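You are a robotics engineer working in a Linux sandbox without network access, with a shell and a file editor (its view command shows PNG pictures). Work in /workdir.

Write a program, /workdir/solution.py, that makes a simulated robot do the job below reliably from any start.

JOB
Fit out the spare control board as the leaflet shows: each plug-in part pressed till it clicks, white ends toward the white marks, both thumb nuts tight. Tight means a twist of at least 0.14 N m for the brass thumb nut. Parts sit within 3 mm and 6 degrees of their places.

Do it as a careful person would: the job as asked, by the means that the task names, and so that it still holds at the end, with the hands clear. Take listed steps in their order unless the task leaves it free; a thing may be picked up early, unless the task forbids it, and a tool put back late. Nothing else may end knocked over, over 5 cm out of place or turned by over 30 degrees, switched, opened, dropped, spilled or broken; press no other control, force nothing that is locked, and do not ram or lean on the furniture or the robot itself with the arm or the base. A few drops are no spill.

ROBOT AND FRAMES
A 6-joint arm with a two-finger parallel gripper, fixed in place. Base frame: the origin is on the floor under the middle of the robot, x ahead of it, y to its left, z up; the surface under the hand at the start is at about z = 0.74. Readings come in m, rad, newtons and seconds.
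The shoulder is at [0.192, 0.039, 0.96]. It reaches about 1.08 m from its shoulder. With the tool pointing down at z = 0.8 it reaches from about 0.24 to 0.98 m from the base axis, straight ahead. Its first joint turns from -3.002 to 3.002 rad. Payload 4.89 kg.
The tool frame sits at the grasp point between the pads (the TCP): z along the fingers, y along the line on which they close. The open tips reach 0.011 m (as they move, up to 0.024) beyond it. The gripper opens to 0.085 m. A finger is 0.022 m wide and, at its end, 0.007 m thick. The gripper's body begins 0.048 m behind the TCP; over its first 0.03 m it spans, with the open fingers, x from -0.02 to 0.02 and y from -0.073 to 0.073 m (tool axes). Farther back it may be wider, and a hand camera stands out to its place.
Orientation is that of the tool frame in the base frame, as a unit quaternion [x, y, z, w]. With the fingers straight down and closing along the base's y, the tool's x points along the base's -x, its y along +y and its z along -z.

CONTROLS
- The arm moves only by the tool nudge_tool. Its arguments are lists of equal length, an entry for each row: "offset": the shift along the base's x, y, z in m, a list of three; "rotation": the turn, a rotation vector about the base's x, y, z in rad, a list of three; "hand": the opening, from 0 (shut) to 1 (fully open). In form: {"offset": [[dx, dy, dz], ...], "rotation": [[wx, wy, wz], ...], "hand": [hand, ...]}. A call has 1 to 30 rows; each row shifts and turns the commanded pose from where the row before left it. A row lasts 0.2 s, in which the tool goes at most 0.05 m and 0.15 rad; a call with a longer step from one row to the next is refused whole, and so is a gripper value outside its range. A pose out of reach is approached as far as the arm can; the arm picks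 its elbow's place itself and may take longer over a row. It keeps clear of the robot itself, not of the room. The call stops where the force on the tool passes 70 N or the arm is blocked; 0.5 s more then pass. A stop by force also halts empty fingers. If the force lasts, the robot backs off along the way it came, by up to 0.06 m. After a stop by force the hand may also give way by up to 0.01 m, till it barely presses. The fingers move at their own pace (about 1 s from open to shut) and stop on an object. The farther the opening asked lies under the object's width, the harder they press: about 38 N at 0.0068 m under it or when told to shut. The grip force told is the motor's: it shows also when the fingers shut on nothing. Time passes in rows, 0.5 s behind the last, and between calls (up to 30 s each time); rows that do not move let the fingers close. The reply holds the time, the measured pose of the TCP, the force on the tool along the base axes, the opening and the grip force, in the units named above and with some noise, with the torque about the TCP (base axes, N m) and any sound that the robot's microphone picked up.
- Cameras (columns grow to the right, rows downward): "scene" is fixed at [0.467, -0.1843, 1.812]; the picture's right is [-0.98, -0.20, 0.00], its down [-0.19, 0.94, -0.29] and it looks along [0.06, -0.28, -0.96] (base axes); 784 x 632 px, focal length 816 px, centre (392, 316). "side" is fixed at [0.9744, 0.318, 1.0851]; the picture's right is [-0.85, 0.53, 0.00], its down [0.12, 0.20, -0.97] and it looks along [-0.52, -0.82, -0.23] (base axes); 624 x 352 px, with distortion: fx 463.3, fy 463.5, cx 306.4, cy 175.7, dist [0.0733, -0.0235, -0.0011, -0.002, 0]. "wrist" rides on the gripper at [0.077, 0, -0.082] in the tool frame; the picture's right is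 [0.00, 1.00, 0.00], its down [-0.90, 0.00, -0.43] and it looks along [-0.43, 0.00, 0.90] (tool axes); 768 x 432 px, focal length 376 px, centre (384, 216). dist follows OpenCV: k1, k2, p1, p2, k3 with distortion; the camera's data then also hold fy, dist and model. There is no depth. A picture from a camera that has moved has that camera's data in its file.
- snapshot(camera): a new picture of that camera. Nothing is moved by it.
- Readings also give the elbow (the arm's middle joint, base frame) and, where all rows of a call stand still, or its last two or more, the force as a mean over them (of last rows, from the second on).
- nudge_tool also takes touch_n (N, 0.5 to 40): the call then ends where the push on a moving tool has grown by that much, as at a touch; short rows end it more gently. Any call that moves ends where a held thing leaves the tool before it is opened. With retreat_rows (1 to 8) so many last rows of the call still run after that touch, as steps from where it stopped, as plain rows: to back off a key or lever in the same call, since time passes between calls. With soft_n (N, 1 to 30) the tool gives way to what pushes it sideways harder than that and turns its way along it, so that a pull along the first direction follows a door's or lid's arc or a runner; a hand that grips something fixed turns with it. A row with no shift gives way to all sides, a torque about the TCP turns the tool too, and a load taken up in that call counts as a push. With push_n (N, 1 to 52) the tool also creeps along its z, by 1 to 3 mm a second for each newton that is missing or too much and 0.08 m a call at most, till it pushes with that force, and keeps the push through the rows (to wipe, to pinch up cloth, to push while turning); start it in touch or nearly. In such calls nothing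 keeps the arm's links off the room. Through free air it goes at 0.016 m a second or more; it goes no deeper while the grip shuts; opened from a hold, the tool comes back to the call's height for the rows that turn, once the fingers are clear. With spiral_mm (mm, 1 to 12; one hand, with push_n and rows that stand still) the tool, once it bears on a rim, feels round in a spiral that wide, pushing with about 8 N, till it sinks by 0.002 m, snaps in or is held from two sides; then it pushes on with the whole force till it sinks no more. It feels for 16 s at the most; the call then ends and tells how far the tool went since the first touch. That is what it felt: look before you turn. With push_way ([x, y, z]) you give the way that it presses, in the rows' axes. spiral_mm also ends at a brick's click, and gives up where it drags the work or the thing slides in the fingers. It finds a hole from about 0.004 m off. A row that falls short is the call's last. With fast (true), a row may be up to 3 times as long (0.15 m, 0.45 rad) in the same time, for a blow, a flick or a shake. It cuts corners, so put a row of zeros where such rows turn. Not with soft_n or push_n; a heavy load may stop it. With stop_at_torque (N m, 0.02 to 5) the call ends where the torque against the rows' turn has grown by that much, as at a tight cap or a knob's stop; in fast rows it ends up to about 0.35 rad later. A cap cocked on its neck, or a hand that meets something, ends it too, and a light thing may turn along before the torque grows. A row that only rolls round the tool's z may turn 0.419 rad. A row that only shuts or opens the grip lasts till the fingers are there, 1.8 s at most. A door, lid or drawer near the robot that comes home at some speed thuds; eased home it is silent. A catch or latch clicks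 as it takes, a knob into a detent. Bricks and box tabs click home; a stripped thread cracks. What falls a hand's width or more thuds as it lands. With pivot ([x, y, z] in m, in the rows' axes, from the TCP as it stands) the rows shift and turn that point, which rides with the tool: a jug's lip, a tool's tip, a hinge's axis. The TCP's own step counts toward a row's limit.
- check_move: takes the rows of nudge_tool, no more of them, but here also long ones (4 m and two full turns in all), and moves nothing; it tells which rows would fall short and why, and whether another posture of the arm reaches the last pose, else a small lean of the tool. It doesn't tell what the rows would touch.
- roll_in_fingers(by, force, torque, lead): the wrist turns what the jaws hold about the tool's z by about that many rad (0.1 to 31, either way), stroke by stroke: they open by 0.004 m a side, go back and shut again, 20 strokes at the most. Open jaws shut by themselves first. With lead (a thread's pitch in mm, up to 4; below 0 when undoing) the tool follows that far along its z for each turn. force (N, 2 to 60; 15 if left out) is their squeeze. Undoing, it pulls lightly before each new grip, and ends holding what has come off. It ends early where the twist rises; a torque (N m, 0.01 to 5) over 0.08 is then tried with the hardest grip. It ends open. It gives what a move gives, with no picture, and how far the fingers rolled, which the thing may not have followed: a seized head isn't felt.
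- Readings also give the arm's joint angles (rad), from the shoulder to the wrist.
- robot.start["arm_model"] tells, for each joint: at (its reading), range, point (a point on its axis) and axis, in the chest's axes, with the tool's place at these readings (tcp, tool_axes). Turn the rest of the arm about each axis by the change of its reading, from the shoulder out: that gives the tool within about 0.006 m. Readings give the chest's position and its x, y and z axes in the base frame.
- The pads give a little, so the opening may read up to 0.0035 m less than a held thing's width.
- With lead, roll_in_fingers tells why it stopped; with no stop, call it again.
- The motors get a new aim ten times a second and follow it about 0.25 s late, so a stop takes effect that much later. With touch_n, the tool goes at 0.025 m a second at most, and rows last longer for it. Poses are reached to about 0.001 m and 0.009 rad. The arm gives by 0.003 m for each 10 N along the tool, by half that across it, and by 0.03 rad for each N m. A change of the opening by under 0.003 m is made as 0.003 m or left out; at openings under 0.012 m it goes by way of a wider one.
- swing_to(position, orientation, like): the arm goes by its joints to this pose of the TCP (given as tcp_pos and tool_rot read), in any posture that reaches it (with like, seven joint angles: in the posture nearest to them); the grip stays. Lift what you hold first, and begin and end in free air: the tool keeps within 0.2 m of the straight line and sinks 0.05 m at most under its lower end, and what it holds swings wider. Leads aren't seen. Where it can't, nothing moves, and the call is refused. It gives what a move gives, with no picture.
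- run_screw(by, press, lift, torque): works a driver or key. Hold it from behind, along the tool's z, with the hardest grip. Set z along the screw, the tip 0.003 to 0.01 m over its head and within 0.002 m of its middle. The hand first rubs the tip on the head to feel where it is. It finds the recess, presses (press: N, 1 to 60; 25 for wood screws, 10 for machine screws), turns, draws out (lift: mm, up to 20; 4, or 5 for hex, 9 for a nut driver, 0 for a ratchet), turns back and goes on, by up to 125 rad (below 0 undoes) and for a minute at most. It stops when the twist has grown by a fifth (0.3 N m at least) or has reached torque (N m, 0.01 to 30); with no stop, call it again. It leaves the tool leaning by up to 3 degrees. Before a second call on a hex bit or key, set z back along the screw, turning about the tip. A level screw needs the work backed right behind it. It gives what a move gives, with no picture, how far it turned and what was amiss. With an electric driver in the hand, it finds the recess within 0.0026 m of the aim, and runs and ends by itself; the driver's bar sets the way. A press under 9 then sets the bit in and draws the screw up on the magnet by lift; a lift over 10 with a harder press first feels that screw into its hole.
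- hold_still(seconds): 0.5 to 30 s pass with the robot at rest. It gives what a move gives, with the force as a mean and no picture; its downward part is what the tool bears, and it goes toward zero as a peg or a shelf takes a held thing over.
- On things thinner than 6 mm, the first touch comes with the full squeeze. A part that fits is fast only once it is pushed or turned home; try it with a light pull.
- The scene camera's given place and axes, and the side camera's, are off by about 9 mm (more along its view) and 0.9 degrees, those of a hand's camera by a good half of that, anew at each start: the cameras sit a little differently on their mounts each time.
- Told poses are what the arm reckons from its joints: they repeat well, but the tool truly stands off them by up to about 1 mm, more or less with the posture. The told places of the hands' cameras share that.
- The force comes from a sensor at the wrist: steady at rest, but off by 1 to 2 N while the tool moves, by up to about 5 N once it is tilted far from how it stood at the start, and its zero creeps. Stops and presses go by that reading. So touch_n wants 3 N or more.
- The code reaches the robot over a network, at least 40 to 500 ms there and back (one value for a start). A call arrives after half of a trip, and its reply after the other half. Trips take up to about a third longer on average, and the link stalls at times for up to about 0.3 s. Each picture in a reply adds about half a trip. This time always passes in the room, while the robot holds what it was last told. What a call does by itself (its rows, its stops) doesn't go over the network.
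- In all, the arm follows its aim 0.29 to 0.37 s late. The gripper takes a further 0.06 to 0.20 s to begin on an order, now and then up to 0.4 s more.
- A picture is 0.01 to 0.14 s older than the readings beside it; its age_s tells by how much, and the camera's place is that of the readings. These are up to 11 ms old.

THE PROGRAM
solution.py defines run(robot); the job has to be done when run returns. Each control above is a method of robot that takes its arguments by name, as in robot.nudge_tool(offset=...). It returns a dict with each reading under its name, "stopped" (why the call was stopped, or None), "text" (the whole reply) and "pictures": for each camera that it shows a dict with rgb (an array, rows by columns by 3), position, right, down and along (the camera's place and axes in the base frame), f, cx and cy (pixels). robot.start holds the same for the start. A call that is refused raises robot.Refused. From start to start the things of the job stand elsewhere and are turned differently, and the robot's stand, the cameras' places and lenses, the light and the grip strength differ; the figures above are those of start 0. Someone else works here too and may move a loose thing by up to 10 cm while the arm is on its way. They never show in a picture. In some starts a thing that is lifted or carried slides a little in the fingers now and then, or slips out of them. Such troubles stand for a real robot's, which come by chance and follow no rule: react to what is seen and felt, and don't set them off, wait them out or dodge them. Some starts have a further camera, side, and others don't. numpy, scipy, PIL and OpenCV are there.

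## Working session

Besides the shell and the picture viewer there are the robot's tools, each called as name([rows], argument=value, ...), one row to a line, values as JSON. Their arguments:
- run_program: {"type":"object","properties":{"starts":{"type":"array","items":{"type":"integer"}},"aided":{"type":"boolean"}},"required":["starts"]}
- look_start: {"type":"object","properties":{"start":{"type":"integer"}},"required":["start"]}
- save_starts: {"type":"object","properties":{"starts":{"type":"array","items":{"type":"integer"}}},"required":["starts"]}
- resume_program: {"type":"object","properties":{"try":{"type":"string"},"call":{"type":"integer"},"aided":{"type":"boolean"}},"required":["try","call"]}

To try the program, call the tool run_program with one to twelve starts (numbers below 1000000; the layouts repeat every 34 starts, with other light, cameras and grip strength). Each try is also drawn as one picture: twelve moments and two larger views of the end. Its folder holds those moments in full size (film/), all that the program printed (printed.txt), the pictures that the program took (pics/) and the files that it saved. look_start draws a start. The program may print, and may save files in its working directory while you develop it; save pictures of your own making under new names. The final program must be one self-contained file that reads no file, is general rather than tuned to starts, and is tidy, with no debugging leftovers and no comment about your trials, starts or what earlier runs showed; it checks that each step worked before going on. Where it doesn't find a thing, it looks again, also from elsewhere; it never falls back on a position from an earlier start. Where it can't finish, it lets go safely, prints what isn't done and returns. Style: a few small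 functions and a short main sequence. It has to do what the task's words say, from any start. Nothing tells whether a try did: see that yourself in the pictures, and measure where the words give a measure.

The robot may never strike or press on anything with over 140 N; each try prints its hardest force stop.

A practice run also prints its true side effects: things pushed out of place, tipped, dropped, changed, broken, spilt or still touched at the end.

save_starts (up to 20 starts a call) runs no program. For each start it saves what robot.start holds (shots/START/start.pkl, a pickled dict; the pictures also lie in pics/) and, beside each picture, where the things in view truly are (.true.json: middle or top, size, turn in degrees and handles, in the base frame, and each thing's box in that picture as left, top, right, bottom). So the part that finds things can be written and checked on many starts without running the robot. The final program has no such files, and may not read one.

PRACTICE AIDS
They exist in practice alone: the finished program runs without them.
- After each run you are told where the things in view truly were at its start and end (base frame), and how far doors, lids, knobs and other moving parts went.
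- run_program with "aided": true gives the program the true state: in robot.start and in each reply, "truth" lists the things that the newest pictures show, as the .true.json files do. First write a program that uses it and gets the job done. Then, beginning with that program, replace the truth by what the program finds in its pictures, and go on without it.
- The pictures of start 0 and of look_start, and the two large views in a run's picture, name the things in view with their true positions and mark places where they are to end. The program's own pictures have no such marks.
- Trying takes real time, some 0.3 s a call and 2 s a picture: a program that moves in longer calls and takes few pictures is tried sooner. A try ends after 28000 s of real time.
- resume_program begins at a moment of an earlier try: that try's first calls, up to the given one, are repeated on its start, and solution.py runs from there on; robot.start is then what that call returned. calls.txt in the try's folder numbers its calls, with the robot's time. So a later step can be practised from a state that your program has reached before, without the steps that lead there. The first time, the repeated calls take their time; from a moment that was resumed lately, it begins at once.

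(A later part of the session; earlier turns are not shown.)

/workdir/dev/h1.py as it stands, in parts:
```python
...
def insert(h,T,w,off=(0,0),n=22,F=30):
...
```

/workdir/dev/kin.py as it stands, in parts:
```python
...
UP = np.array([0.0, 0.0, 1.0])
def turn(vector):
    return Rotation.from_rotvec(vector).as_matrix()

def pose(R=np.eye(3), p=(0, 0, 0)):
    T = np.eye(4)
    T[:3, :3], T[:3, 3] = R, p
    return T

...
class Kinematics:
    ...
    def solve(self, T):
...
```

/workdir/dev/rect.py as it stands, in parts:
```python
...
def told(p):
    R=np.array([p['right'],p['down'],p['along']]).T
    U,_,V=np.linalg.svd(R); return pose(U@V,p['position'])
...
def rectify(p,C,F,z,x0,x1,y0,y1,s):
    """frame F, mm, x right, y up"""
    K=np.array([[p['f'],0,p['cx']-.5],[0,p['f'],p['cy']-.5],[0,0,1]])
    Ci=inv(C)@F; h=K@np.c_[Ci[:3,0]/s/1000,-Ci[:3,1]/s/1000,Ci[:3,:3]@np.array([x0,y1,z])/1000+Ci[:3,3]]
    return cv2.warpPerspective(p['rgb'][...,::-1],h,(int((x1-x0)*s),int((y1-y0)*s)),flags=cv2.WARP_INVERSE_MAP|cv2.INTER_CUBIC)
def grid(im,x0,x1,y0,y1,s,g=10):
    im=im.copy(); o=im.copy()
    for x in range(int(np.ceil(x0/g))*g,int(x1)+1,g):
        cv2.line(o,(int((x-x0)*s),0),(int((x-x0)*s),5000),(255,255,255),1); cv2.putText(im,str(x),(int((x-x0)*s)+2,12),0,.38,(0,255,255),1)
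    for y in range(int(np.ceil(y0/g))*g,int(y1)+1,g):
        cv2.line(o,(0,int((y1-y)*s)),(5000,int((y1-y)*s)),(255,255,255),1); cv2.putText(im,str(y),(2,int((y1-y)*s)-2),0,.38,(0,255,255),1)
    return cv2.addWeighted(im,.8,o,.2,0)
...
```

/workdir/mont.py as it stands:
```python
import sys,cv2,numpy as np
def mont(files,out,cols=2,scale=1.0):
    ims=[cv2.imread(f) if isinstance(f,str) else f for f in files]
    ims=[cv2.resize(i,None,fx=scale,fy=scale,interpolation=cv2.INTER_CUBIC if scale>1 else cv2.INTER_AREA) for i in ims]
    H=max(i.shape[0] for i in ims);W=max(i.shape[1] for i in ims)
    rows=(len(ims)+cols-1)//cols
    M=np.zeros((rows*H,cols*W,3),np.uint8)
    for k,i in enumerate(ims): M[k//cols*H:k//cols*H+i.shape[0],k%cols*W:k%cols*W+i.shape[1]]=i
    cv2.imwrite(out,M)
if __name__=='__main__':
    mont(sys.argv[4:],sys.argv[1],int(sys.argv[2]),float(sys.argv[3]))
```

View /workdir/tmp/a.png

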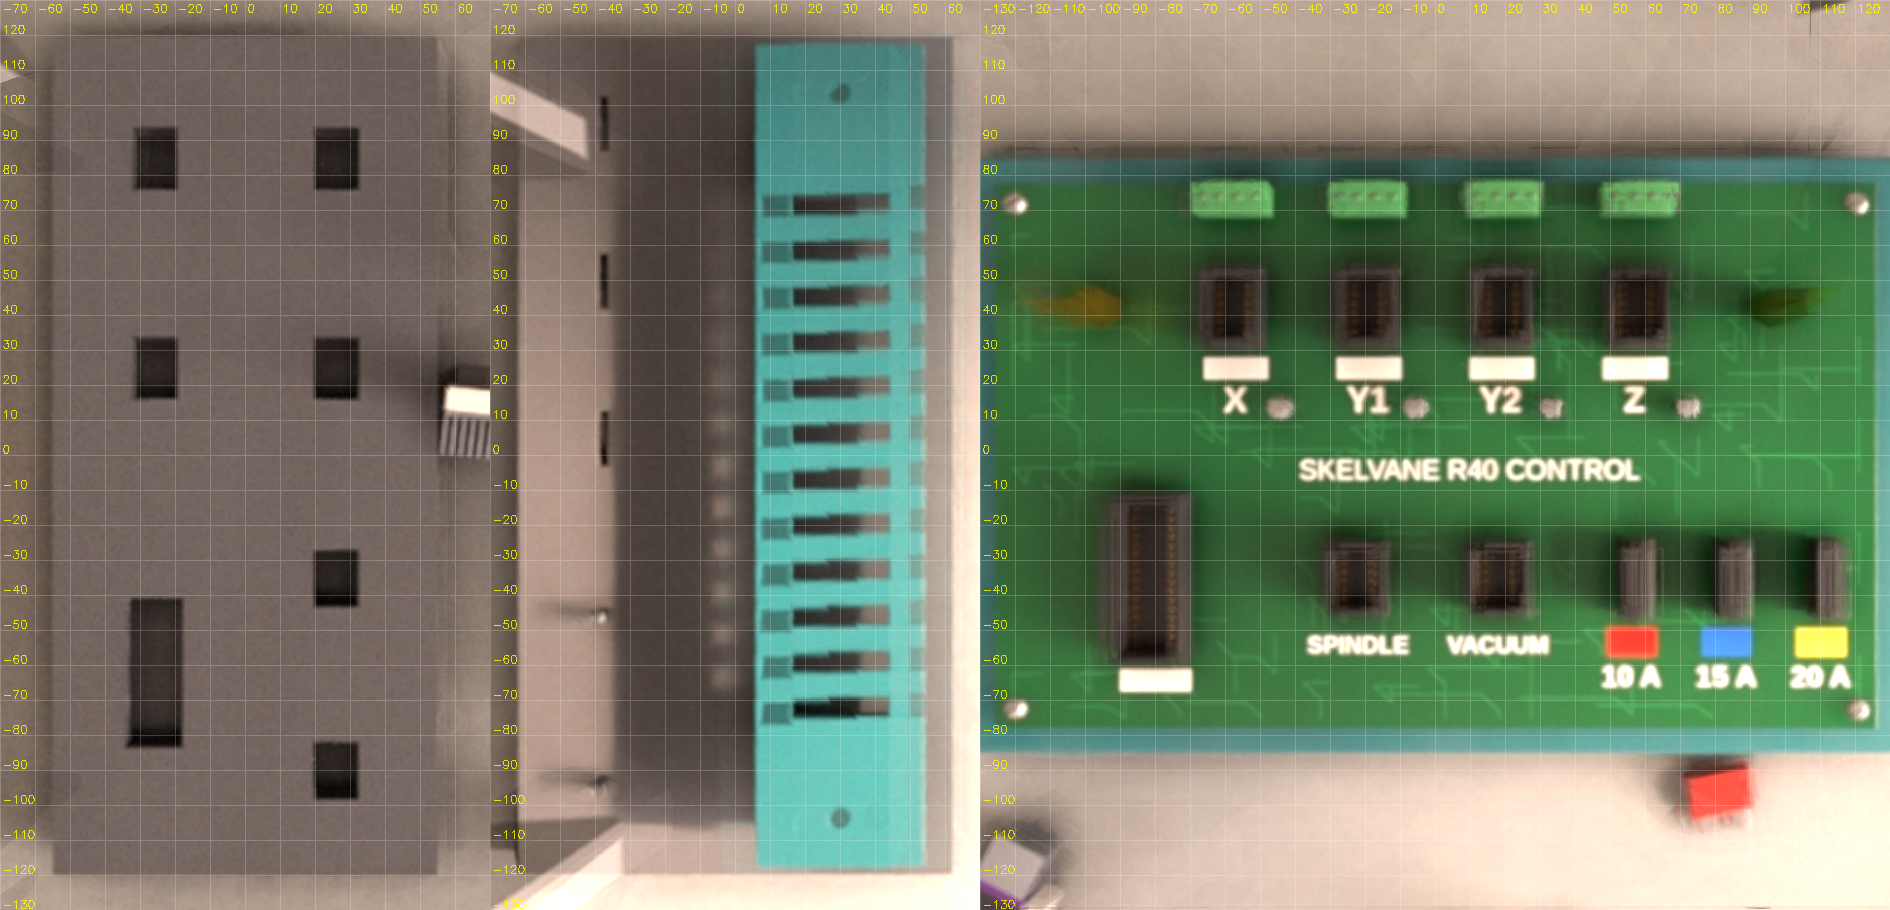

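```bash
cd /workdir/dev; python - <<'E'
import pickle,numpy as np,cv2,sys,json,glob
from rect import *
sys.path.insert(0,'..'); from mont import mont
T=[];T2=[]
for s in range(34):
    d=pickle.load(open(f'../shots/{s}/start.pkl','rb'))
    th={t['name']:t for f in glob.glob(f'../shots/{s}/pics/*.true.json') for t in json.load(open(f))['things']}
    L=th.get('control board leaflet')
    p=d['pictures']['scene']
    if L is None: print(s,'none',end=' '); continue
    Fr=pose(turn(UP*np.radians(L['yaw'])),[*L['centre'][:2],0.74])@pose(turn([np.radians(63),0,0]),[0,-0.0965,0])
    B=(-240,240,-30,330,0.95)
    if len(T)<8: T.append(grid(rectify(p,told(p),Fr,0,*B),*B,g=50))
mont(T,'../tmp/a.png',4)
E
```

```text
0 none 1 none 2 none 3 none 5 none 6 none 7 none 8 none 9 none 10 none 11 none 13 none 14 none 15 none 16 none 18 none 19 none 20 none 21 none 22 none 23 none 24 none 25 none 26 none 27 none 28 none 29 none 30 none 31 none 32 none 33 none 
```

View /workdir/tmp/a.png

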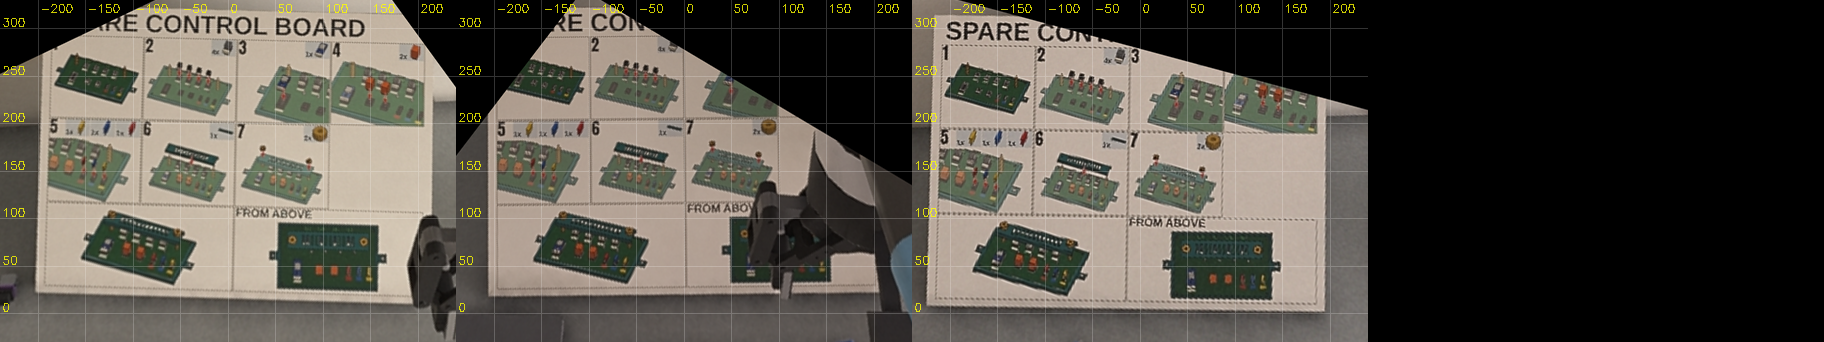

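```bash
mkdir -p /workdir/src; cd /workdir/src; cat > a_geometry.py <<'E'
"""Fit out the control board: drivers, processor, relays, fuses, hood and thumb nuts.

Every thing is a small solid model that is fitted to the pictures. Grasps are chosen against a
height map of those models; a part that lies badly is turned over on a free patch of the table.
Lengths are in mm and angles in degrees; poses are 4x4 matrices in the base frame.
"""
from collections import namedtuple
from functools import cached_property, lru_cache
from itertools import product

import cv2
import numpy as np
from numpy.linalg import inv, norm
from scipy.spatial.transform import Rotation

TABLE = 740.0
X, Y, Z = np.eye(3)
RANDOM = np.random.default_rng(0)


# ---------------------------------------------------------------- geometry

def unit(vectors):
    return vectors / np.maximum(norm(vectors, axis=-1, keepdims=True), 1e-9)


def dot(a, b):
    return (a * b).sum(-1)


def ramp(values, zero, one):
    return np.clip((values - zero) / (one - zero), 0, 1)


def pose(rotation=np.eye(3), place=np.zeros(3)):
    rotation, place = np.asarray(rotation), np.asarray(place)
    result = np.zeros(np.broadcast_shapes(rotation.shape[:-2], place.shape[:-1]) + (4, 4))
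    result[..., :3, :3], result[..., :3, 3], result[..., 3, 3] = rotation, place, 1
    return result


def shift(x=0.0, y=0.0, z=0.0):
    return pose(place=np.stack(np.broadcast_arrays(x, y, z), -1))


def spin(axis, degrees):
    return pose(Rotation.from_rotvec(np.multiply.outer(degrees, axis), degrees=True).as_matrix())


def apply(poses, points):
    return points @ poses[..., :3, :3].swapaxes(-1, -2) + (
        poses[..., None, :3, 3] if poses.ndim > 2 else poses[:3, 3])


def twisted(poses, twist, pivot):
    """The poses shifted by twist[:3] and turned by twist[3:] (rad) about the pivot."""
    turn = Rotation.from_rotvec(twist[..., 3:]).as_matrix()
    return pose(turn, pivot + twist[..., :3] - dot(turn, pivot[..., None, :])) @ poses


def turn_between(a, b):
    """The rotation vector (rad) that takes the orientation of a to that of b."""
    return Rotation.from_matrix(b[..., :3, :3] @ a[..., :3, :3].swapaxes(-1, -2)).as_rotvec()


def angle_between(a, b):
    return np.degrees(norm(turn_between(a, b), axis=-1))


def heading(vector):
    return np.degrees(np.arctan2(vector[..., 1], vector[..., 0]))


def ball_points(count):
    height = 1 - (2 * np.arange(count) + 1) / count
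    around = np.arange(count) * np.pi * (3 - 5 ** 0.5)
    across = np.sqrt(1 - height ** 2)
    return np.c_[across * np.cos(around), across * np.sin(around), height]


def lattice(*axes):
    return np.stack(np.meshgrid(*axes, indexing="ij"), -1).reshape(-1, len(axes))
E
cat > b_models.py <<'E'


# ---------------------------------------------------------------- solid models

COLOURS = ("none grey metal black white red orange brass yellow green teal blue purple").split()
NONE, GREY, METAL, BLACK, WHITE, RED, ORANGE, BRASS, YELLOW, GREEN, TEAL, BLUE, PURPLE = range(13)
DIRECTIONS = ball_points(400)


class Prism:
    """A convex outline drawn up from low to high; with no height it is a printed patch."""

    def __init__(self, outline, low, high, colour):
        self.colour, self.flat = colour, high == low
        self.bottom = np.c_[outline, np.full(len(outline), low)]
        self.top = np.c_[outline, np.full(len(outline), high + 0.05 * self.flat)]
        self.corners = np.r_[self.bottom, self.top]
        self.sides = unit(np.cross(np.roll(self.top, -1, 0) - self.top, Z))
        self.normals = np.r_[self.sides, [Z, -Z]]
        self.offsets = np.r_[dot(self.sides, self.top), self.top[0, 2], -low]

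    def cast(self, origins, rays):
        """How far along each ray the prism begins, or infinity."""
        slope = np.tensordot(self.normals, rays, (1, -1)) + 1e-12
        reach = (self.offsets - np.tensordot(origins, self.normals, (-1, 1)))
        reach = np.moveaxis(reach + np.zeros(rays.shape[:-1] + (1,)), -1, 0) / slope
        enter = np.where(slope < 0, reach, -np.inf).max(0)
        leave = np.where(slope > 0, reach, np.inf).min(0)
        return np.where((enter < leave) & (leave > 0), enter, np.inf)

    def edges(self):
        """Each edge as its two ends, the normals of its two faces and whether it is a smooth one."""
        for i, side in enumerate(self.sides):
            j = (i + 1) % len(self.sides)
            yield self.top[i], self.top[j], Z, Z if self.flat else side, False
            if not self.flat:
                yield self.bottom[i], self.bottom[j], -Z, side, False
                yield self.bottom[j], self.top[j], side, self.sides[j], len(self.sides) > 4


def block(x, y, width, depth, low, high, colour):
    outline = np.array([[-1, -1], [1, -1], [1, 1], [-1, 1]]) * [width / 2, depth / 2]
    return Prism(outline + [x, y], low, high, colour)


def disc(x, y, diameter, low, high, colour, sides=12):
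    around = np.arange(sides) * 2 * np.pi / sides
    return Prism(np.c_[np.cos(around), np.sin(around)] * diameter / 2 + [x, y], low, high, colour)


def draw_evenly(weights, count):
    total = np.cumsum(weights + 1e-12)
    return np.searchsorted(total, (np.arange(count) + 0.5) / count * total[-1])


class Shape:
    """A thing made of prisms, with samples of its edges and of its look from each direction."""

    TELLING = {NONE: 0, GREY: 0.1, METAL: 0.3, WHITE: 2, PURPLE: 4}

    def __init__(self, prisms, spacing, samples=64):
        self.prisms, self.spacing, self.samples = prisms, spacing, samples
        self.corners = np.concatenate([prism.corners for prism in prisms])
        self.centre = (self.corners.min(0) + self.corners.max(0)) / 2
        self.radius = norm(self.corners - self.centre, axis=1).max()
        self.colours = np.array([prism.colour for prism in prisms])

    @cached_property
    def edge_samples(self):
        rows = []
        for a, b, first, second, smooth in (e for prism in self.prisms for e in prism.edges()):
            length = norm(b - a)
            count = max(1, int(length / self.spacing))
            if length > 1.9:
                rows += [(a + (b - a) * (i + 0.5) / count, unit(b - a), first, second, smooth,
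                          length / count) for i in range(count)]
        return [np.array(column) for column in zip(*rows)]

    def cast(self, origins, rays):
        return np.array([prism.cast(origins, rays) for prism in self.prisms])

    def edges_seen(self, eye):
        """Points, tangents and lengths of the edge pieces that show from the eye."""
        points, tangents, first, second, smooth, lengths = self.edge_samples
        sight = unit(eye - points)
        facing = np.c_[dot(sight, first), dot(sight, second)] > 0.02
        seen = np.flatnonzero(facing.any(1) & ~(smooth & facing.all(1)))
        lifted = points[seen] + 0.1 * (first + second)[seen]
        seen = seen[np.isinf(self.cast(lifted, sight[seen]).min(0))]
        return points[seen], tangents[seen], lengths[seen]

    @lru_cache(maxsize=None)
    def aspect(self, index):
        """Evenly weighted face and edge samples as seen from one of the DIRECTIONS."""
        way = DIRECTIONS[index]
        across = unit(np.cross(way, [0.3, 0.5, 0.8]))
        plane = np.array([across, np.cross(way, across)])
        outline = (self.corners - self.centre) @ plane.T
        low, high = outline.min(0), outline.max(0)
        origins = self.centre + lattice(*np.linspace(low, high, 40).T) @ plane + way * self.radius
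        depths = self.cast(origins, np.broadcast_to(-way, origins.shape))
        depth, colours = depths.min(0), self.colours[depths.argmin(0)]
        area = np.isfinite(depth) * [self.TELLING.get(c, 1) for c in colours] * np.prod(high - low)
        spots = draw_evenly(area, self.samples)
        points, tangents, lengths = self.edges_seen(self.centre + way * 1e4)
        lengths = lengths * norm(np.cross(tangents, way), axis=1)
        pieces = draw_evenly(lengths, self.samples)
        places = np.r_[origins[spots] - way * np.minimum(depth[spots, None], 1e3), points[pieces]]
        return (np.float32(places.T), np.float32(tangents[pieces].T), colours[spots],
                area.mean(), lengths.sum())


DRIVER_X, RELAY_X, POST_X = (-57, -19, 19, 57), (-22, 18), (-95, 95)
FUSE_X = {RED: 56, BLUE: 83, YELLOW: 110}
PROCESSOR_X, BACK_ROW, FRONT_ROW = -80, 42, -34
PRINT, RIM, SEAT, SHOULDER, STUD = 11.6, 20.6, 14.6, 53.6, 64.5

BOARD = Shape(
    [block(0, 0, 265, 171, 0, 10, TEAL), block(0, 0, 250, 156, 10, PRINT, GREEN)]
    + [block(x, 0, 20, 24, 0, 3, TEAL) for x in (-142, 142)]
    + [disc(x, 0, 8, 3, 7, METAL) for x in (-143, 143)]
    + [disc(x, y, 6, PRINT, 14, METAL) for x, y in product((-120, 120), (-72, 72))]
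    + [block(x, BACK_ROW, 18, 22.5, PRINT, RIM, BLACK) for x in DRIVER_X]
    + [block(x, 25, 18, 6, PRINT, PRINT, WHITE) for x in DRIVER_X]
    + [block(x, 72, 20.8, 8.4, PRINT, 21.5, GREEN) for x in DRIVER_X]
    + [disc(x + 13, 14, 5, PRINT, 19, METAL) for x in DRIVER_X]
    + [block(PROCESSOR_X, FRONT_ROW, 21, 48, PRINT, RIM, BLACK),
       block(PROCESSOR_X, -64, 20, 6, PRINT, PRINT, WHITE)]
    + [block(x, FRONT_ROW, 18.3, 21, PRINT, RIM, BLACK) for x in RELAY_X]
    + [block(x, FRONT_ROW, 9.5, 22.5, PRINT, RIM, BLACK) for x in FUSE_X.values()]
    + [block(x, -53, 14, 8, PRINT, PRINT, colour) for colour, x in FUSE_X.items()]
    + [disc(x, BACK_ROW, 10, PRINT, SHOULDER, BRASS) for x in POST_X]
    + [disc(x, BACK_ROW, 5, SHOULDER, STUD, BRASS) for x in POST_X], 4, 250)
MODULE_HOLDER = Shape(
    [block(0, 0, 110, 240, 0, 14, GREY), block(-25.5, -62, 15, 42, 14, 14, BLACK)]
    + [block(x, y, 12.4, 17, 14, 14, BLACK)
       for x, y in ((-26, 85), (26, 85), (-26, 25), (26, 25), (26, -35), (26, -90))], 5, 150)
HOOD_HOLDER = Shape(
    [block(0, 0, 125, 240, 0, 14, GREY)]
    + [block(-37.5, y, 2, 15, 14, 14, BLACK) for y in (5, 50, 95)]
    + [disc(-37.5, y, 4, 14, 32, METAL) for y in (-45, -95)], 5, 150)
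HOOD = Shape(
    [block(0, 0, 216, 44, 0, 13, TEAL)]
    + [block(x, 0, 6, 26, 13, 13, NONE) for x in range(-66, 67, 12)]
    + [disc(x, 0, 6, 13, 13, NONE, 8) for x in POST_X], 4, 150)
LEAFLET = Shape(
    [block(0, 148.5, 420, 297, -2, 0, METAL)]
    + [block(x, y, 100, 62, 0, 0, GREEN) for x, y in ((-98, 47), (98, 42))]
    + [block(x, 135, 76, 46, 0, 0, GREEN) for x in (-155, -50, 45)]
    + [block(x, 222, 76, 46, 0, 0, GREEN) for x in (-150, -50, 55, 150)], 10, 200)
LEAFLET_LEAN = 63

DRIVER = Shape([block(0, 0, 12, 16, 0, 6, BLACK), block(0, 0, 16, 22.6, 6, 11.2, BLACK),
                block(0, 0, 16, 22.6, 11.2, 12.7, PURPLE), block(0, 3.1, 14, 15, 12.7, 25.6, METAL),
                block(0, -8.7, 16.8, 5.6, 7, 13, WHITE)], 1.5)
PROCESSOR = Shape([block(0, 0, 15, 41, 0, 6, BLACK), block(0, 0, 20, 48, 6, 11.2, BLACK),
                   block(0, 0, 20, 48, 11.2, 12.8, BLUE), block(0, 8, 15, 18, 12.8, 16, METAL),
                   block(0, -21.8, 21, 5.6, 7.4, 13, WHITE),
                   block(0, -10, 6, 6, 12.8, 14, BLACK)], 2)
RELAY = Shape([block(0, 0, 12, 15, 0, 6, BLACK), block(0, 0, 17, 20, 6, 28, ORANGE)], 1.5)
NUT = Shape([disc(0, 0, 22, 0, 14, BRASS, 16), disc(0, 0, 7, 14, 14, BLACK, 8),
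             disc(0, 0, 7, -0.05, 0, BLACK, 8)], 1.5)


def fuse_shape(colour):
    return Shape([block(0, y, 1, 4.8, 0, 6, METAL) for y in (-4.5, 4.5)]
                 + [block(0, 0, 4, 18.4, 6, 16.5, colour), block(0, 0, 5, 19.2, 16.5, 18.5, colour)], 1.2)


def finger_tip(opening):
    """How far the finger tips stand beyond the TCP."""
    return np.sqrt(57.5 ** 2 - (opening / 2 - 5.5) ** 2) - 33


def finger_prisms(opening):
    half, tip = opening / 2, finger_tip(opening)
    parts = ((22, 7.5, tip - 10, tip), (22, 14, tip - 40, tip - 10), (40, 31, -80, tip - 40))
    return [block(0, side * (half + thick / 2), width, thick, low, high, NONE)
            for side in (-1, 1) for width, thick, low, high in parts]


class Thing:
    def __init__(self, shape, place):
        self.shape, self.pose = shape, place

    @property
    def centre(self):
        return apply(self.pose, self.shape.centre)
E
cat > c_vision.py <<'E'


# ---------------------------------------------------------------- pictures

HUES = {RED: (2, 9), ORANGE: (21, 9), BRASS: (38, 10), YELLOW: (50, 9), GREEN: (130, 35),
        TEAL: (180, 18), BLUE: (220, 18), PURPLE: (280, 35)}


class Camera:
    def __init__(self, place, focal, middle, size):
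        self.pose, self.focal, self.middle, self.size = place, focal, np.array(middle), np.array(size)

    def project(self, points):
        local = apply(inv(self.pose), points)
        return local[..., :2] / np.maximum(local[..., 2:], 1) * self.focal + self.middle

    def depth(self, points):
        return (points - self.pose[:3, 3]) @ self.pose[:3, 2]

    def rays(self, pixels):
        flat = (pixels - self.middle) / self.focal
        return flat @ self.pose[:3, :2].T + self.pose[:3, 2]

    def on_level(self, pixels, height):
        rays = self.rays(pixels)
        return self.pose[:3, 3] + rays * (height - self.pose[2, 3]) / np.minimum(rays[..., 2:], -1e-3)

    def window(self, points, margin=0):
        pixels = self.project(points)
        low = np.clip(pixels.min(0) - margin, 0, self.size).astype(int)
        return low, np.clip(pixels.max(0) + margin + 2, 0, self.size).astype(int)

    def render(self, things):
        """The depth and the colour that the things' models give each pixel."""
        depths = np.full(self.size[::-1], np.inf, np.float32)
        colours = np.zeros(self.size[::-1], np.uint8)
        for thing in things:
            local = Camera(inv(thing.pose) @ self.pose, self.focal, self.middle, self.size)
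            for prism in thing.shape.prisms:
                (left, top), (right, bottom) = local.window(prism.corners)
                pixels = np.moveaxis(np.mgrid[top:bottom, left:right][::-1], 0, -1)
                depth = prism.cast(local.pose[:3, 3], local.rays(pixels))
                nearer = depth < depths[top:bottom, left:right]
                depths[top:bottom, left:right][nearer] = depth[nearer]
                colours[top:bottom, left:right][nearer] = prism.colour
        return depths, colours


class View(Camera):
    """A picture. The mount corrects the camera's told place; hand is the gripper that shows in it."""

    def __init__(self, picture, mount=np.eye(4), hand=None):
        axes = Rotation.from_matrix(np.transpose([picture[k] for k in ("right", "down", "along")]))
        self.told = pose(axes.as_matrix(), np.multiply(picture["position"], 1000))
        self.rgb, self.hand = picture["rgb"], hand
        super().__init__(self.told @ mount, picture["f"], [picture["cx"] - 0.5, picture["cy"] - 0.5],
                         self.rgb.shape[1::-1])

    @cached_property
    def hand_depth(self):
        return cv2.erode(self.render([self.hand] if self.hand else [])[0], np.ones((7, 7)))

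    @cached_property
    def linear(self):
        return cv2.GaussianBlur((np.float32(self.rgb) / 255) ** 2.2, (0, 0), 0.6)

    @cached_property
    def tones(self):
        """Hue, vividness and brightness, judged against the grey of the table."""
        image = cv2.GaussianBlur(np.float32(self.rgb), (0, 0), 0.6)
        _, saturation, value = cv2.split(cv2.cvtColor(image, cv2.COLOR_RGB2HSV))
        grey = (saturation < 0.3) & (value > 50) & (value < 245) & np.isinf(self.hand_depth)
        cast = np.median(image[grey][::7] / value[grey][::7, None], 0) if grey.any() else np.ones(3)
        image = np.minimum(image / np.float32(cast / cast.max()), 255)
        hue, saturation, value = cv2.split(cv2.cvtColor(image, cv2.COLOR_RGB2HSV))
        vivid = ramp(saturation, 0.2, 0.4) * ramp(saturation * value, 8, 20)
        level = np.where(grey, value, np.median(value[grey]) if grey.any() else value)
        level = cv2.resize(cv2.medianBlur(np.uint8(level[::4, ::4]), 31), tuple(self.size))
        return hue, vivid, value / np.maximum(level, 10)

    def likeness(self, colour, crop=np.s_[:, :]):
        """From -1 to 1, how well each pixel goes with the colour."""
        hue, vivid, light = (tone[crop] for tone in self.tones)
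        if colour in HUES:
            middle, spread = HUES[colour]
            off = abs((hue - middle + 180) % 360 - 180)
            return 1.7 * vivid * ramp(off, 1.6 * spread, 0.7 * spread) - 0.7
        plain = {BLACK: 1.6 * ramp(light, 0.85, 0.4) - 0.6,
                 WHITE: ramp(light, 1.0, 1.3) - 0.2 - 0.6 * ramp(light, 0.7, 0.4),
                 GREY: ramp(light, 1.1, 0.8) - 0.5}.get(colour, 0)
        return plain * (1 - vivid) - 0.7 * vivid

    @cached_property
    def outlines(self):
        """Thin edges as two maps: their strength times the cosine and sine of twice their angle."""
        image = np.log(cv2.GaussianBlur(np.float32(self.rgb), (0, 0), 0.8) + 25)
        dx, dy = (cv2.Sobel(image, -1, *order, scale=1 / 8) for order in ((1, 0), (0, 1)))
        double = np.stack([dot(dx, dx) - dot(dy, dy), 2 * dot(dx, dy)])
        size = np.hypot(*double) + 1e-9
        angle = np.arctan2(double[1], double[0]) / 2
        rows, columns = np.indices(size.shape, np.float32)
        crest = np.all([size >= cv2.remap(size, columns + s * np.cos(angle), rows + s * np.sin(angle),
                                          cv2.INTER_LINEAR) for s in (-1, 1)], 0)
        return double / size * crest * ramp(np.sqrt(size), 0.015, 0.09)

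    def edge_offsets(self, pixels, normals, reach):
        """How far along each normal the nearest clear edge lies, and how clear it is."""
        steps = np.arange(-reach - 1.5, reach + 1.6, 0.5)
        lines = pixels[:, None] + steps[:, None] * normals[:, None]
        beside = normals[:, None, ::-1] * [1, -1]
        profile = sum(cv2.remap(self.linear, np.float32(lines + k * beside), None, cv2.INTER_CUBIC)
                      for k in (-1, 0, 1)) / 3
        slope = norm(profile[:, 2:] - profile[:, :-2], axis=-1)
        slope *= 116 / np.maximum(profile.mean((1, 2)), 0.005)[:, None] ** 0.55
        before, here, after, steps = slope[:, :-2], slope[:, 1:-1], slope[:, 2:], steps[2:-2]
        peak = (here >= before) & (here >= after)
        best = (here * peak * np.exp(-0.5 * (steps / (0.6 * reach)) ** 2)).argmax(1)
        a, b, c = (values[np.arange(len(best)), best] for values in (before, here, after))
        offsets = steps[best] + 0.25 * np.clip((a - c) / (a - 2 * b + c - 1e-6), -1, 1)
        return offsets, ramp(b, 2, 14) * peak.any(1)


# ---------------------------------------------------------------- fitting models to pictures

FREE, FLAT = np.ones(6), np.array([1, 1, 0, 0, 0, 1])


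class Evidence:
    """Rates poses of one shape against the part of one view around some points."""

    def __init__(self, shape, view, around, backdrop=()):
        self.shape, self.view = shape, view
        self.scale = view.focal / max(np.median(view.depth(around)), 50)
        self.low, high = view.window(around, 1.3 * shape.radius * self.scale)
        self.low = np.minimum(self.low, view.size - 3)
        high = np.maximum(high, self.low + 3)
        crop = np.s_[self.low[1]:high[1], self.low[0]:high[0]]
        self.camera = Camera(view.pose, view.focal, view.middle - self.low, high - self.low)
        depth, known = self.camera.render(backdrop)
        self.depth = np.minimum(depth + 3, view.hand_depth[crop])
        self.depth[[0, -1]] = self.depth[:, [0, -1]] = 0
        self.colours = np.unique(shape.colours)
        layers = [np.minimum(view.likeness(colour, crop),
                             1 - cv2.dilate(np.uint8(known == colour), np.ones((5, 5))) * (colour > METAL))
                  for colour in self.colours]
        self.sharp = np.float32([*view.outlines[:, crop[0], crop[1]], *layers])
        self.layer = np.searchsorted(self.colours, np.arange(len(COLOURS))) + 2
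        self.blur(0)

    def blur(self, size):
        sigma = max(size * self.scale, 0.8)
        self.maps = np.array([cv2.GaussianBlur(layer, (0, 0), sigma) for layer in self.sharp])
        self.maps[:2] *= 2.5 * np.sqrt(0.8 * sigma)

    def rate(self, poses):
        """The colour and the edge rating of each pose."""
        shape, count = self.shape, self.shape.samples
        local = inv(self.view.pose) @ poses
        eyes = -dot(local[:, :3, :3].swapaxes(1, 2), local[:, None, :3, 3]) - shape.centre
        used, which = np.unique((eyes @ DIRECTIONS.T).argmax(1), return_inverse=True)
        places, tangents, colours, area, length = (
            np.array(column)[which] for column in zip(*map(shape.aspect, used)))
        local = np.float32(local[:, :3])
        points = local[..., :3] @ places + local[..., 3:]
        flat = points[:, :2] / np.maximum(points[:, 2:], 1)
        u, v = (np.clip(flat[:, i] * np.float32(self.camera.focal) + np.float32(self.camera.middle[i] + 0.5),
                        0, self.camera.size[i] - 1).astype(np.int32) for i in (0, 1))
        cell = v * np.int32(self.camera.size[0]) + u
        shown = points[:, 2] < self.depth.take(cell)
        faces = self.maps.take(self.layer[colours] * self.depth.size + cell[:, :count])
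        tangents = local[..., :3] @ tangents
        du, dv = (tangents[:, :2] - flat[..., count:] * tangents[:, 2:]).swapaxes(0, 1)
        edges = (self.maps[0].take(cell[:, count:]) * (dv * dv - du * du)
                 - self.maps[1].take(cell[:, count:]) * 2 * du * dv) / (du * du + dv * dv + 1e-6)
        return np.array([(faces * shown[:, :count]).mean(1) * area / shape.radius ** 2,
                         (edges * shown[:, count:]).mean(1) * length / shape.radius / 5])


def rate(evidence, poses):
    return np.mean([each.rate(poses).sum(0) for each in evidence], 0)


def distinct(shape, poses, scores, apart, count):
    """Indices of the best poses whose corners lie apart from those of any better one."""
    corners = apply(poses, shape.centre + np.r_[np.eye(3), -np.eye(3)] * shape.radius * 0.7)
    left, kept = np.argsort(-scores), []
    while len(left) and len(kept) < count:
        kept.append(left[0])
        left = left[norm(corners[left] - corners[left[0]], axis=-1).max(1) > apart]
    return np.array(kept)


def climb(evidence, poses, freedom, stages):
    """Improve many poses at once by random steps, from blurred evidence to sharp, keeping the best."""
    shape = evidence[0].shape
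    freedom = np.broadcast_to(freedom, (len(poses), 6))
    for size, rounds, count in stages:
        for each in evidence:
            each.blur(size)
        scores = rate(evidence, poses)
        tries = max(1, 300 // len(poses))
        for _ in range(rounds):
            spread = size * np.repeat([0.8, 1.2 / shape.radius], 3) * RANDOM.uniform(0.3, 1.5)
            twist = RANDOM.normal(size=(tries, len(poses), 6)) * spread * freedom
            trials = np.tile(poses, (tries, 1, 1))
            trials = twisted(trials, twist.reshape(-1, 6), apply(trials, shape.centre[None])[:, 0])
            rated = np.r_[scores, rate(evidence, trials)]
            best = rated.reshape(tries + 1, -1).argmax(0) * len(poses) + np.arange(len(poses))
            poses, scores = np.r_[poses, trials][best], rated[best]
        kept = distinct(shape, poses, scores, 1.5 * size, count)
        poses, freedom, scores = poses[kept], freedom[kept], scores[kept]
    return poses, scores


def edge_terms(thing, view, reach, pivot):
    """For each visible edge sample: how a twist about the pivot moves it, its offset and its weight."""
    points, tangents, _ = thing.shape.edges_seen(apply(inv(thing.pose), view.pose[:3, 3]))
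    points, tangents = apply(thing.pose, points), tangents @ thing.pose[:3, :3].T
    pixels, depth = view.project(points), view.depth(points)
    u, v = np.clip(pixels, 0, view.size - 1).astype(int).T
    shown = ((pixels > 5) & (pixels < view.size - 6)).all(1) & (depth > 20)
    shown &= np.isinf(view.hand_depth[v, u]) | (thing is view.hand)
    if not shown.any():
        return np.zeros((0, 6)), np.zeros(0), np.zeros(0)
    points, tangents, pixels = points[shown], tangents[shown], pixels[shown]
    normals = unit(view.project(points + 0.1 * tangents) - pixels)[:, ::-1] * [1, -1]
    slopes = np.stack([dot(view.project(points + 0.01 * axis) - pixels, normals) for axis in (X, Y, Z)], 1) * 100
    return np.c_[slopes, np.cross(points - pivot, slopes)], *view.edge_offsets(pixels, normals, reach)


def robust_step(slopes, offsets, weights, reach, stiffness, pull=0):
    step = np.zeros(slopes.shape[1])
    for _ in range(5):
        trust = weights / (1 + ((offsets - slopes @ step) / (0.25 * reach)) ** 2)
        step = np.linalg.solve(slopes.T @ (slopes * trust[:, None]) + stiffness,
                               slopes.T @ (trust * offsets) + pull)
    return step


def refine(thing, views, freedom=FREE, reaches=(3, 2, 2), axes=np.eye(3)):
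    """Pull the thing's edges onto those in the views, along the free axes only."""
    basis = np.kron(np.eye(2), axes) * np.repeat([1, 1 / thing.shape.radius], 3) * freedom
    for reach in reaches:
        pivot = thing.centre
        slopes, offsets, weights = map(np.concatenate, zip(*(edge_terms(thing, v, reach, pivot) for v in views)))
        step = robust_step(slopes @ basis, offsets, weights, reach, 2 * np.eye(6))
        thing.pose = twisted(thing.pose, basis @ step, pivot)
    return float(np.sum(weights * (abs(offsets) < 1)) / max(len(weights), 20))
E
cat > ../dev/lib.py <<'E'
import glob,sys,pickle,json,time
sys.path.insert(0,'/workdir')
from mont import mont
for _f in sorted(glob.glob('/workdir/src/?_*.py')): exec(compile(open(_f).read(),_f,'exec'))
np.set_printoptions(precision=2,suppress=True,linewidth=170)
def overlay(view,things,sc=1,crop=None,col=(0,255,0),txt=''):
    im=cv2.resize(view.rgb[...,::-1],None,fx=sc,fy=sc,interpolation=cv2.INTER_CUBIC)
    for t in things:
        p=t.shape.edges_seen(apply(inv(t.pose),view.pose[:3,3]))[0]
        for q in view.project(apply(t.pose,p)):
            if abs(q).max()<5000: cv2.circle(im,tuple(map(int,np.round((q+.5)*sc-.5))),0,col,1)
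    if crop is not None: im=cv2.getRectSubPix(im,(int(crop[1]*sc),)*2,tuple(map(float,np.clip(view.project(crop[0]),0,view.size)*sc)))
    if txt: cv2.putText(im,txt,(3,13),0,.45,(0,255,255),1)
    return im
def start(s): return pickle.load(open(f'/workdir/shots/{s}/start.pkl','rb'))
E
cd ../dev; cat > t1.py <<'E'
from lib import *
def find_board(view):
    green=np.uint8(np.maximum(view.likeness(GREEN),view.likeness(TEAL))>0)
    scale=view.focal/(view.pose[2,3]-TABLE)*-view.pose[2,2]
    dens=cv2.GaussianBlur(np.float32(green),(0,0),30*scale)
    v,u=np.nonzero(dens>0.5)
    if not len(u): return None,0
    k=RANDOM.integers(len(u),size=1500)
    P=view.on_level(np.c_[u,v][k],TABLE+10); P[:,2]=TABLE
    seeds=pose(place=P)@spin(Z,RANDOM.uniform(0,360,1500))
    ev=[Evidence(BOARD,view,P)]
    poses,sc=climb(ev,seeds,FLAT,((15,6,100),(7,10,20),(3,10,5),(1.5,10,3)))
    return poses,sc
T=[]
for s in range(34):
    t=time.time(); v=View(start(s)['pictures']['scene']); poses,sc=find_board(v)
    b=Thing(BOARD,poses[0]); q=refine(b,[v],np.array([1,1,1,0,0,1]))
    print(s,sc,round(q,2),b.pose[:3,3].round(),round(heading(b.pose[:3,1]),1),round(time.time()-t,1))
    T.append(overlay(v,[b],1,(b.centre,260),txt=f'{s} {sc[0]:.2f} {q:.2f}'))
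mont(T,'../tmp/a.png',7)
E
python t1.py
```

```text
0 [3.61 2.64 1.97] 0.7 [ 512. -571.  746.] -44.5 1.6
1 [3.49 2.67 1.55] 0.79 [ 771. -152.  736.] -0.4 0.7
2 [3.21 2.25 1.47] 0.75 [612. 385. 736.] 0.0 0.7
3 [3.69 2.74 1.88] 0.76 [647. 340. 741.] 0.3 0.7
4 [4.05 2.69 1.89] 0.8 [618. 337. 743.] -1.1 0.8
5 [3.08 2.54 1.89] 0.74 [736. 352. 732.] -0.1 0.7
6 [3.79 2.7  1.79] 0.75 [778. 189. 739.] 0.0 0.8
7 [3.95 2.78 2.25] 0.77 [641. 257. 745.] 0.0 0.8
8 [3.81 2.78 1.93] 0.73 [319. 669. 741.] 44.9 0.7
9 [3.15 2.06 2.04] 0.63 [251. 746. 743.] 45.4 0.7
10 [3.59 2.46 1.78] 0.7 [ 713. -255.  744.] 0.2 0.7
11 [3.81 2.74 1.74] 0.87 [651. 268. 741.] -0.7 0.7
12 [3.85 2.62 1.91] 0.79 [620. 239. 745.] 0.0 0.7
13 [3.56 2.49 1.65] 0.82 [602. 321. 744.] -0.6 0.8
14 [3.55 2.56 1.9 ] 0.72 [251. 676. 741.] 45.4 0.8
15 [4.16 3.05 2.1 ] 0.71 [241. 750. 740.] 44.8 0.8
16 [3.93 3.01 2.11] 0.8 [712. 415. 741.] -0.3 0.8
17 [3.62 2.42 1.7 ] 0.83 [611. 257. 740.] -0.8 0.7
18 [4.28 2.8  1.92] 0.77 [552. 446. 741.] 45.4 0.7
19 [3.96 2.94 1.89] 0.81 [599. 288. 737.] 0.2 0.8
20 [3.57 2.41 1.94] 0.78 [607. 296. 736.] 0.6 0.7
21 [3.54 2.56 1.56] 0.8 [604. 516. 737.] 44.4 0.8
22 [3.95 2.76 1.88] 0.77 [617. 282. 741.] -0.6 0.7
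23 [3.47 2.48 1.87] 0.78 [294. 632. 746.] 45.3 0.9
24 [3.7  2.57 1.88] 0.82 [605. 374. 740.] -1.7 0.7
25 [3.57 2.42 1.72] 0.75 [361. 640. 739.] 45.8 0.8
26 [4.68 3.12 2.12] 0.8 [587. 336. 739.] -0.6 0.8
27 [3.56 2.41 1.95] 0.76 [664. 326. 744.] 0.6 0.8
28 [3.84 2.78 2.22] 0.78 [626. 342. 741.] 0.2 0.7
29 [3.4  2.08 2.01] 0.63 [603. 336. 741.] 0.3 0.9
30 [3.88 2.8  2.11] 0.8 [615. 290. 743.] -1.0 0.8
31 [3.65 2.49 1.64] 0.77 [595. 285. 736.] 1.3 0.8
32 [3.79 2.8  1.88] 0.81 [352. 708. 737.] 45.2 0.8
33 [3.45 2.43 1.62] 0.76 [696. 232. 736.] 44.4 0.7
```

View /workdir/tmp/a.png

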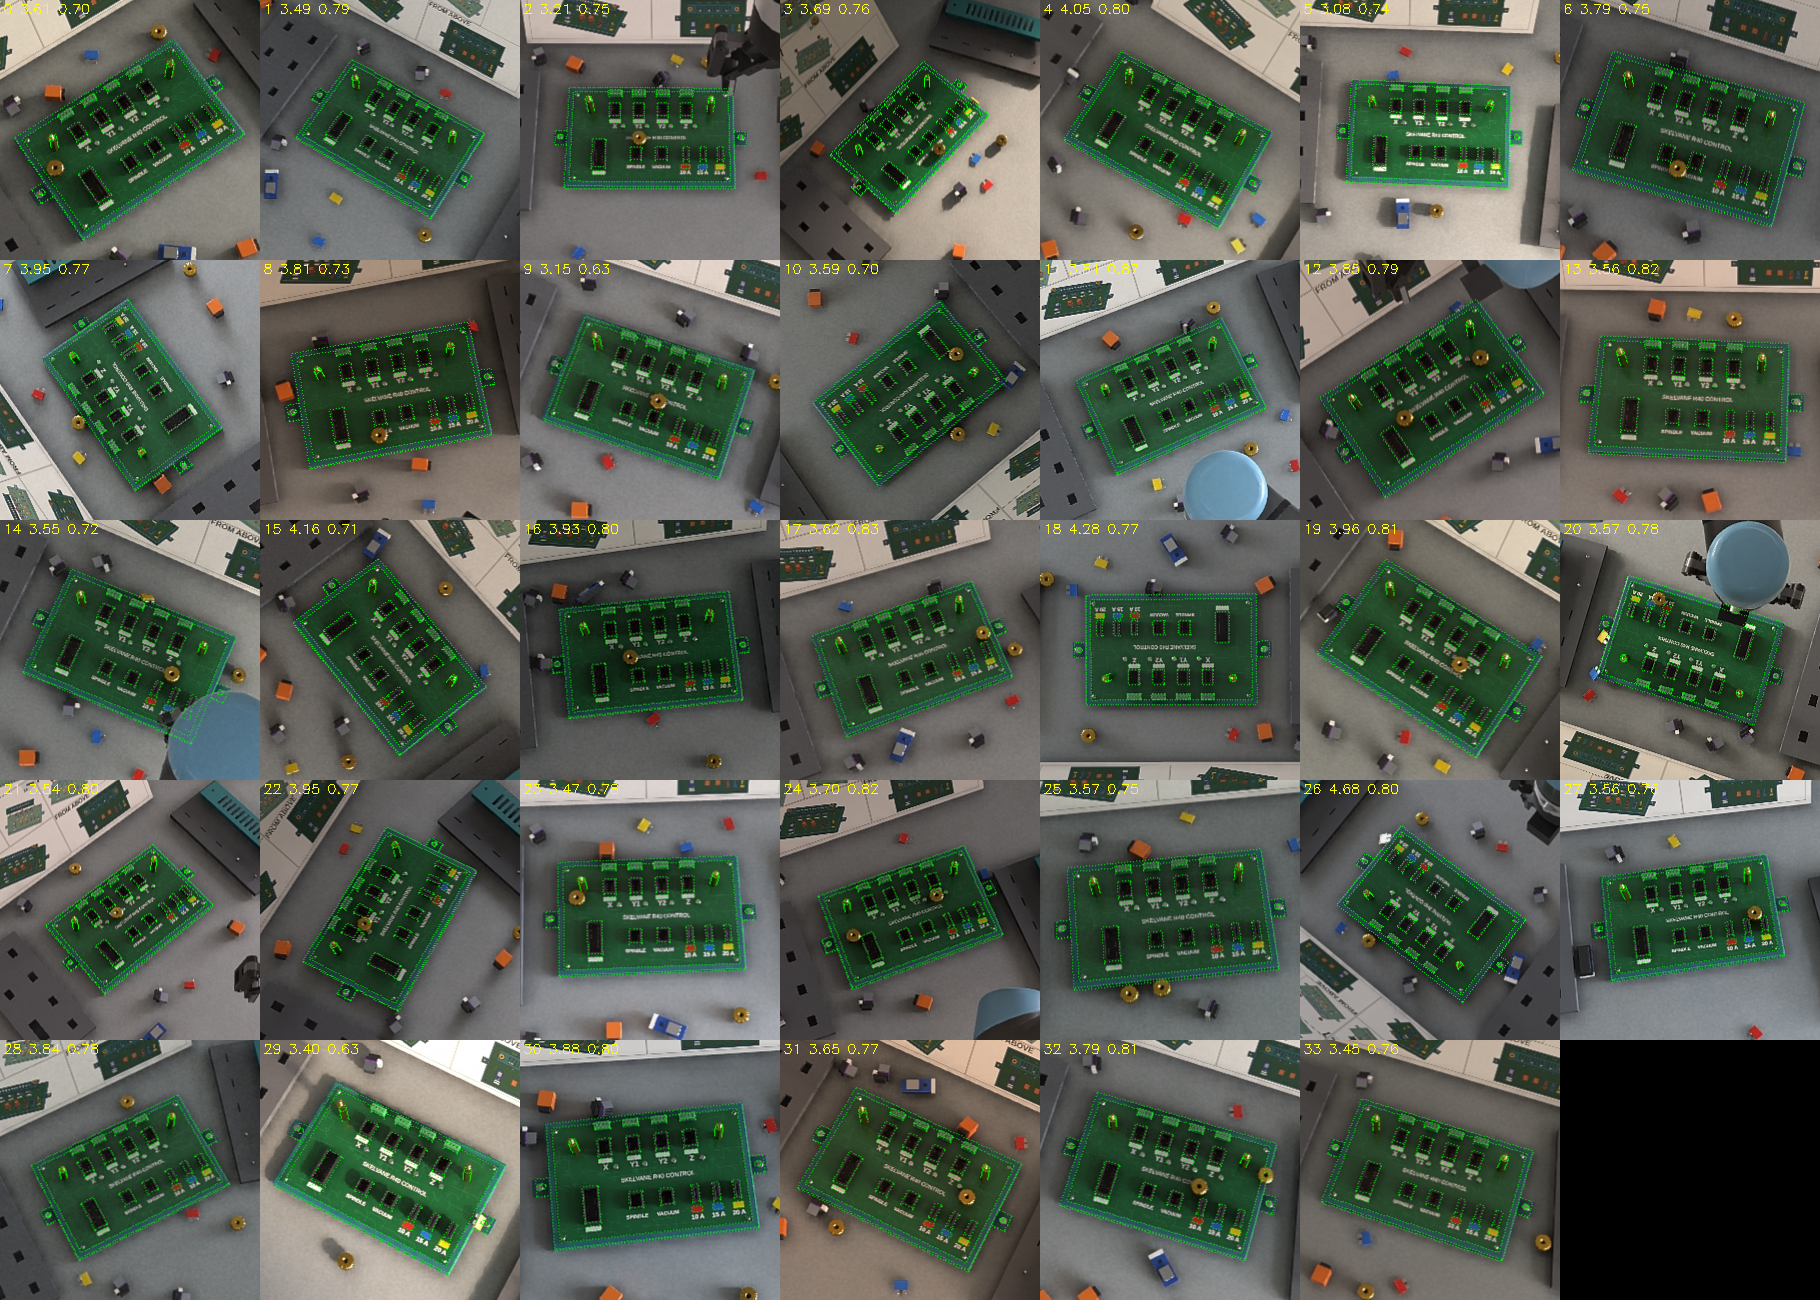

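```bash
cd /workdir/dev; cat > t2.py <<'E'
exec(open('t1.py').read().split('T=[]')[0])
T=[];B={}
for s in range(34):
    d=start(s); v=View(d['pictures']['scene']); poses,sc=find_board(v); B[s]=poses[0]
    g=np.stack(np.meshgrid(np.arange(-650,700,5.),np.arange(500,-650,-5.)),-1); P=apply(poses[0],np.concatenate([g,0*g[...,:1]],-1))
    im=cv2.remap(v.rgb[...,::-1].copy(),np.float32(v.project(P)),None,cv2.INTER_LINEAR)
    im=np.clip(im*1.25,0,255).astype(np.uint8)
    for y in (300,-300): im[(500-y)//5,::3]=(0,255,255)
    b=apply(inv(poses[0]),np.array([60.,0,0])); cv2.circle(im,(int((b[0]+650)/5),int((500-b[1])/5)),4,(0,0,255),-1)
    cv2.putText(im,f'{s} base {b[0]:.0f},{b[1]:.0f}',(3,13),0,.45,(0,255,255),1); T.append(im)
mont(T,'../tmp/a.png',7); pickle.dump(B,open('boards.pkl','wb'))
E
python t2.py
```

```text
(no output)
```

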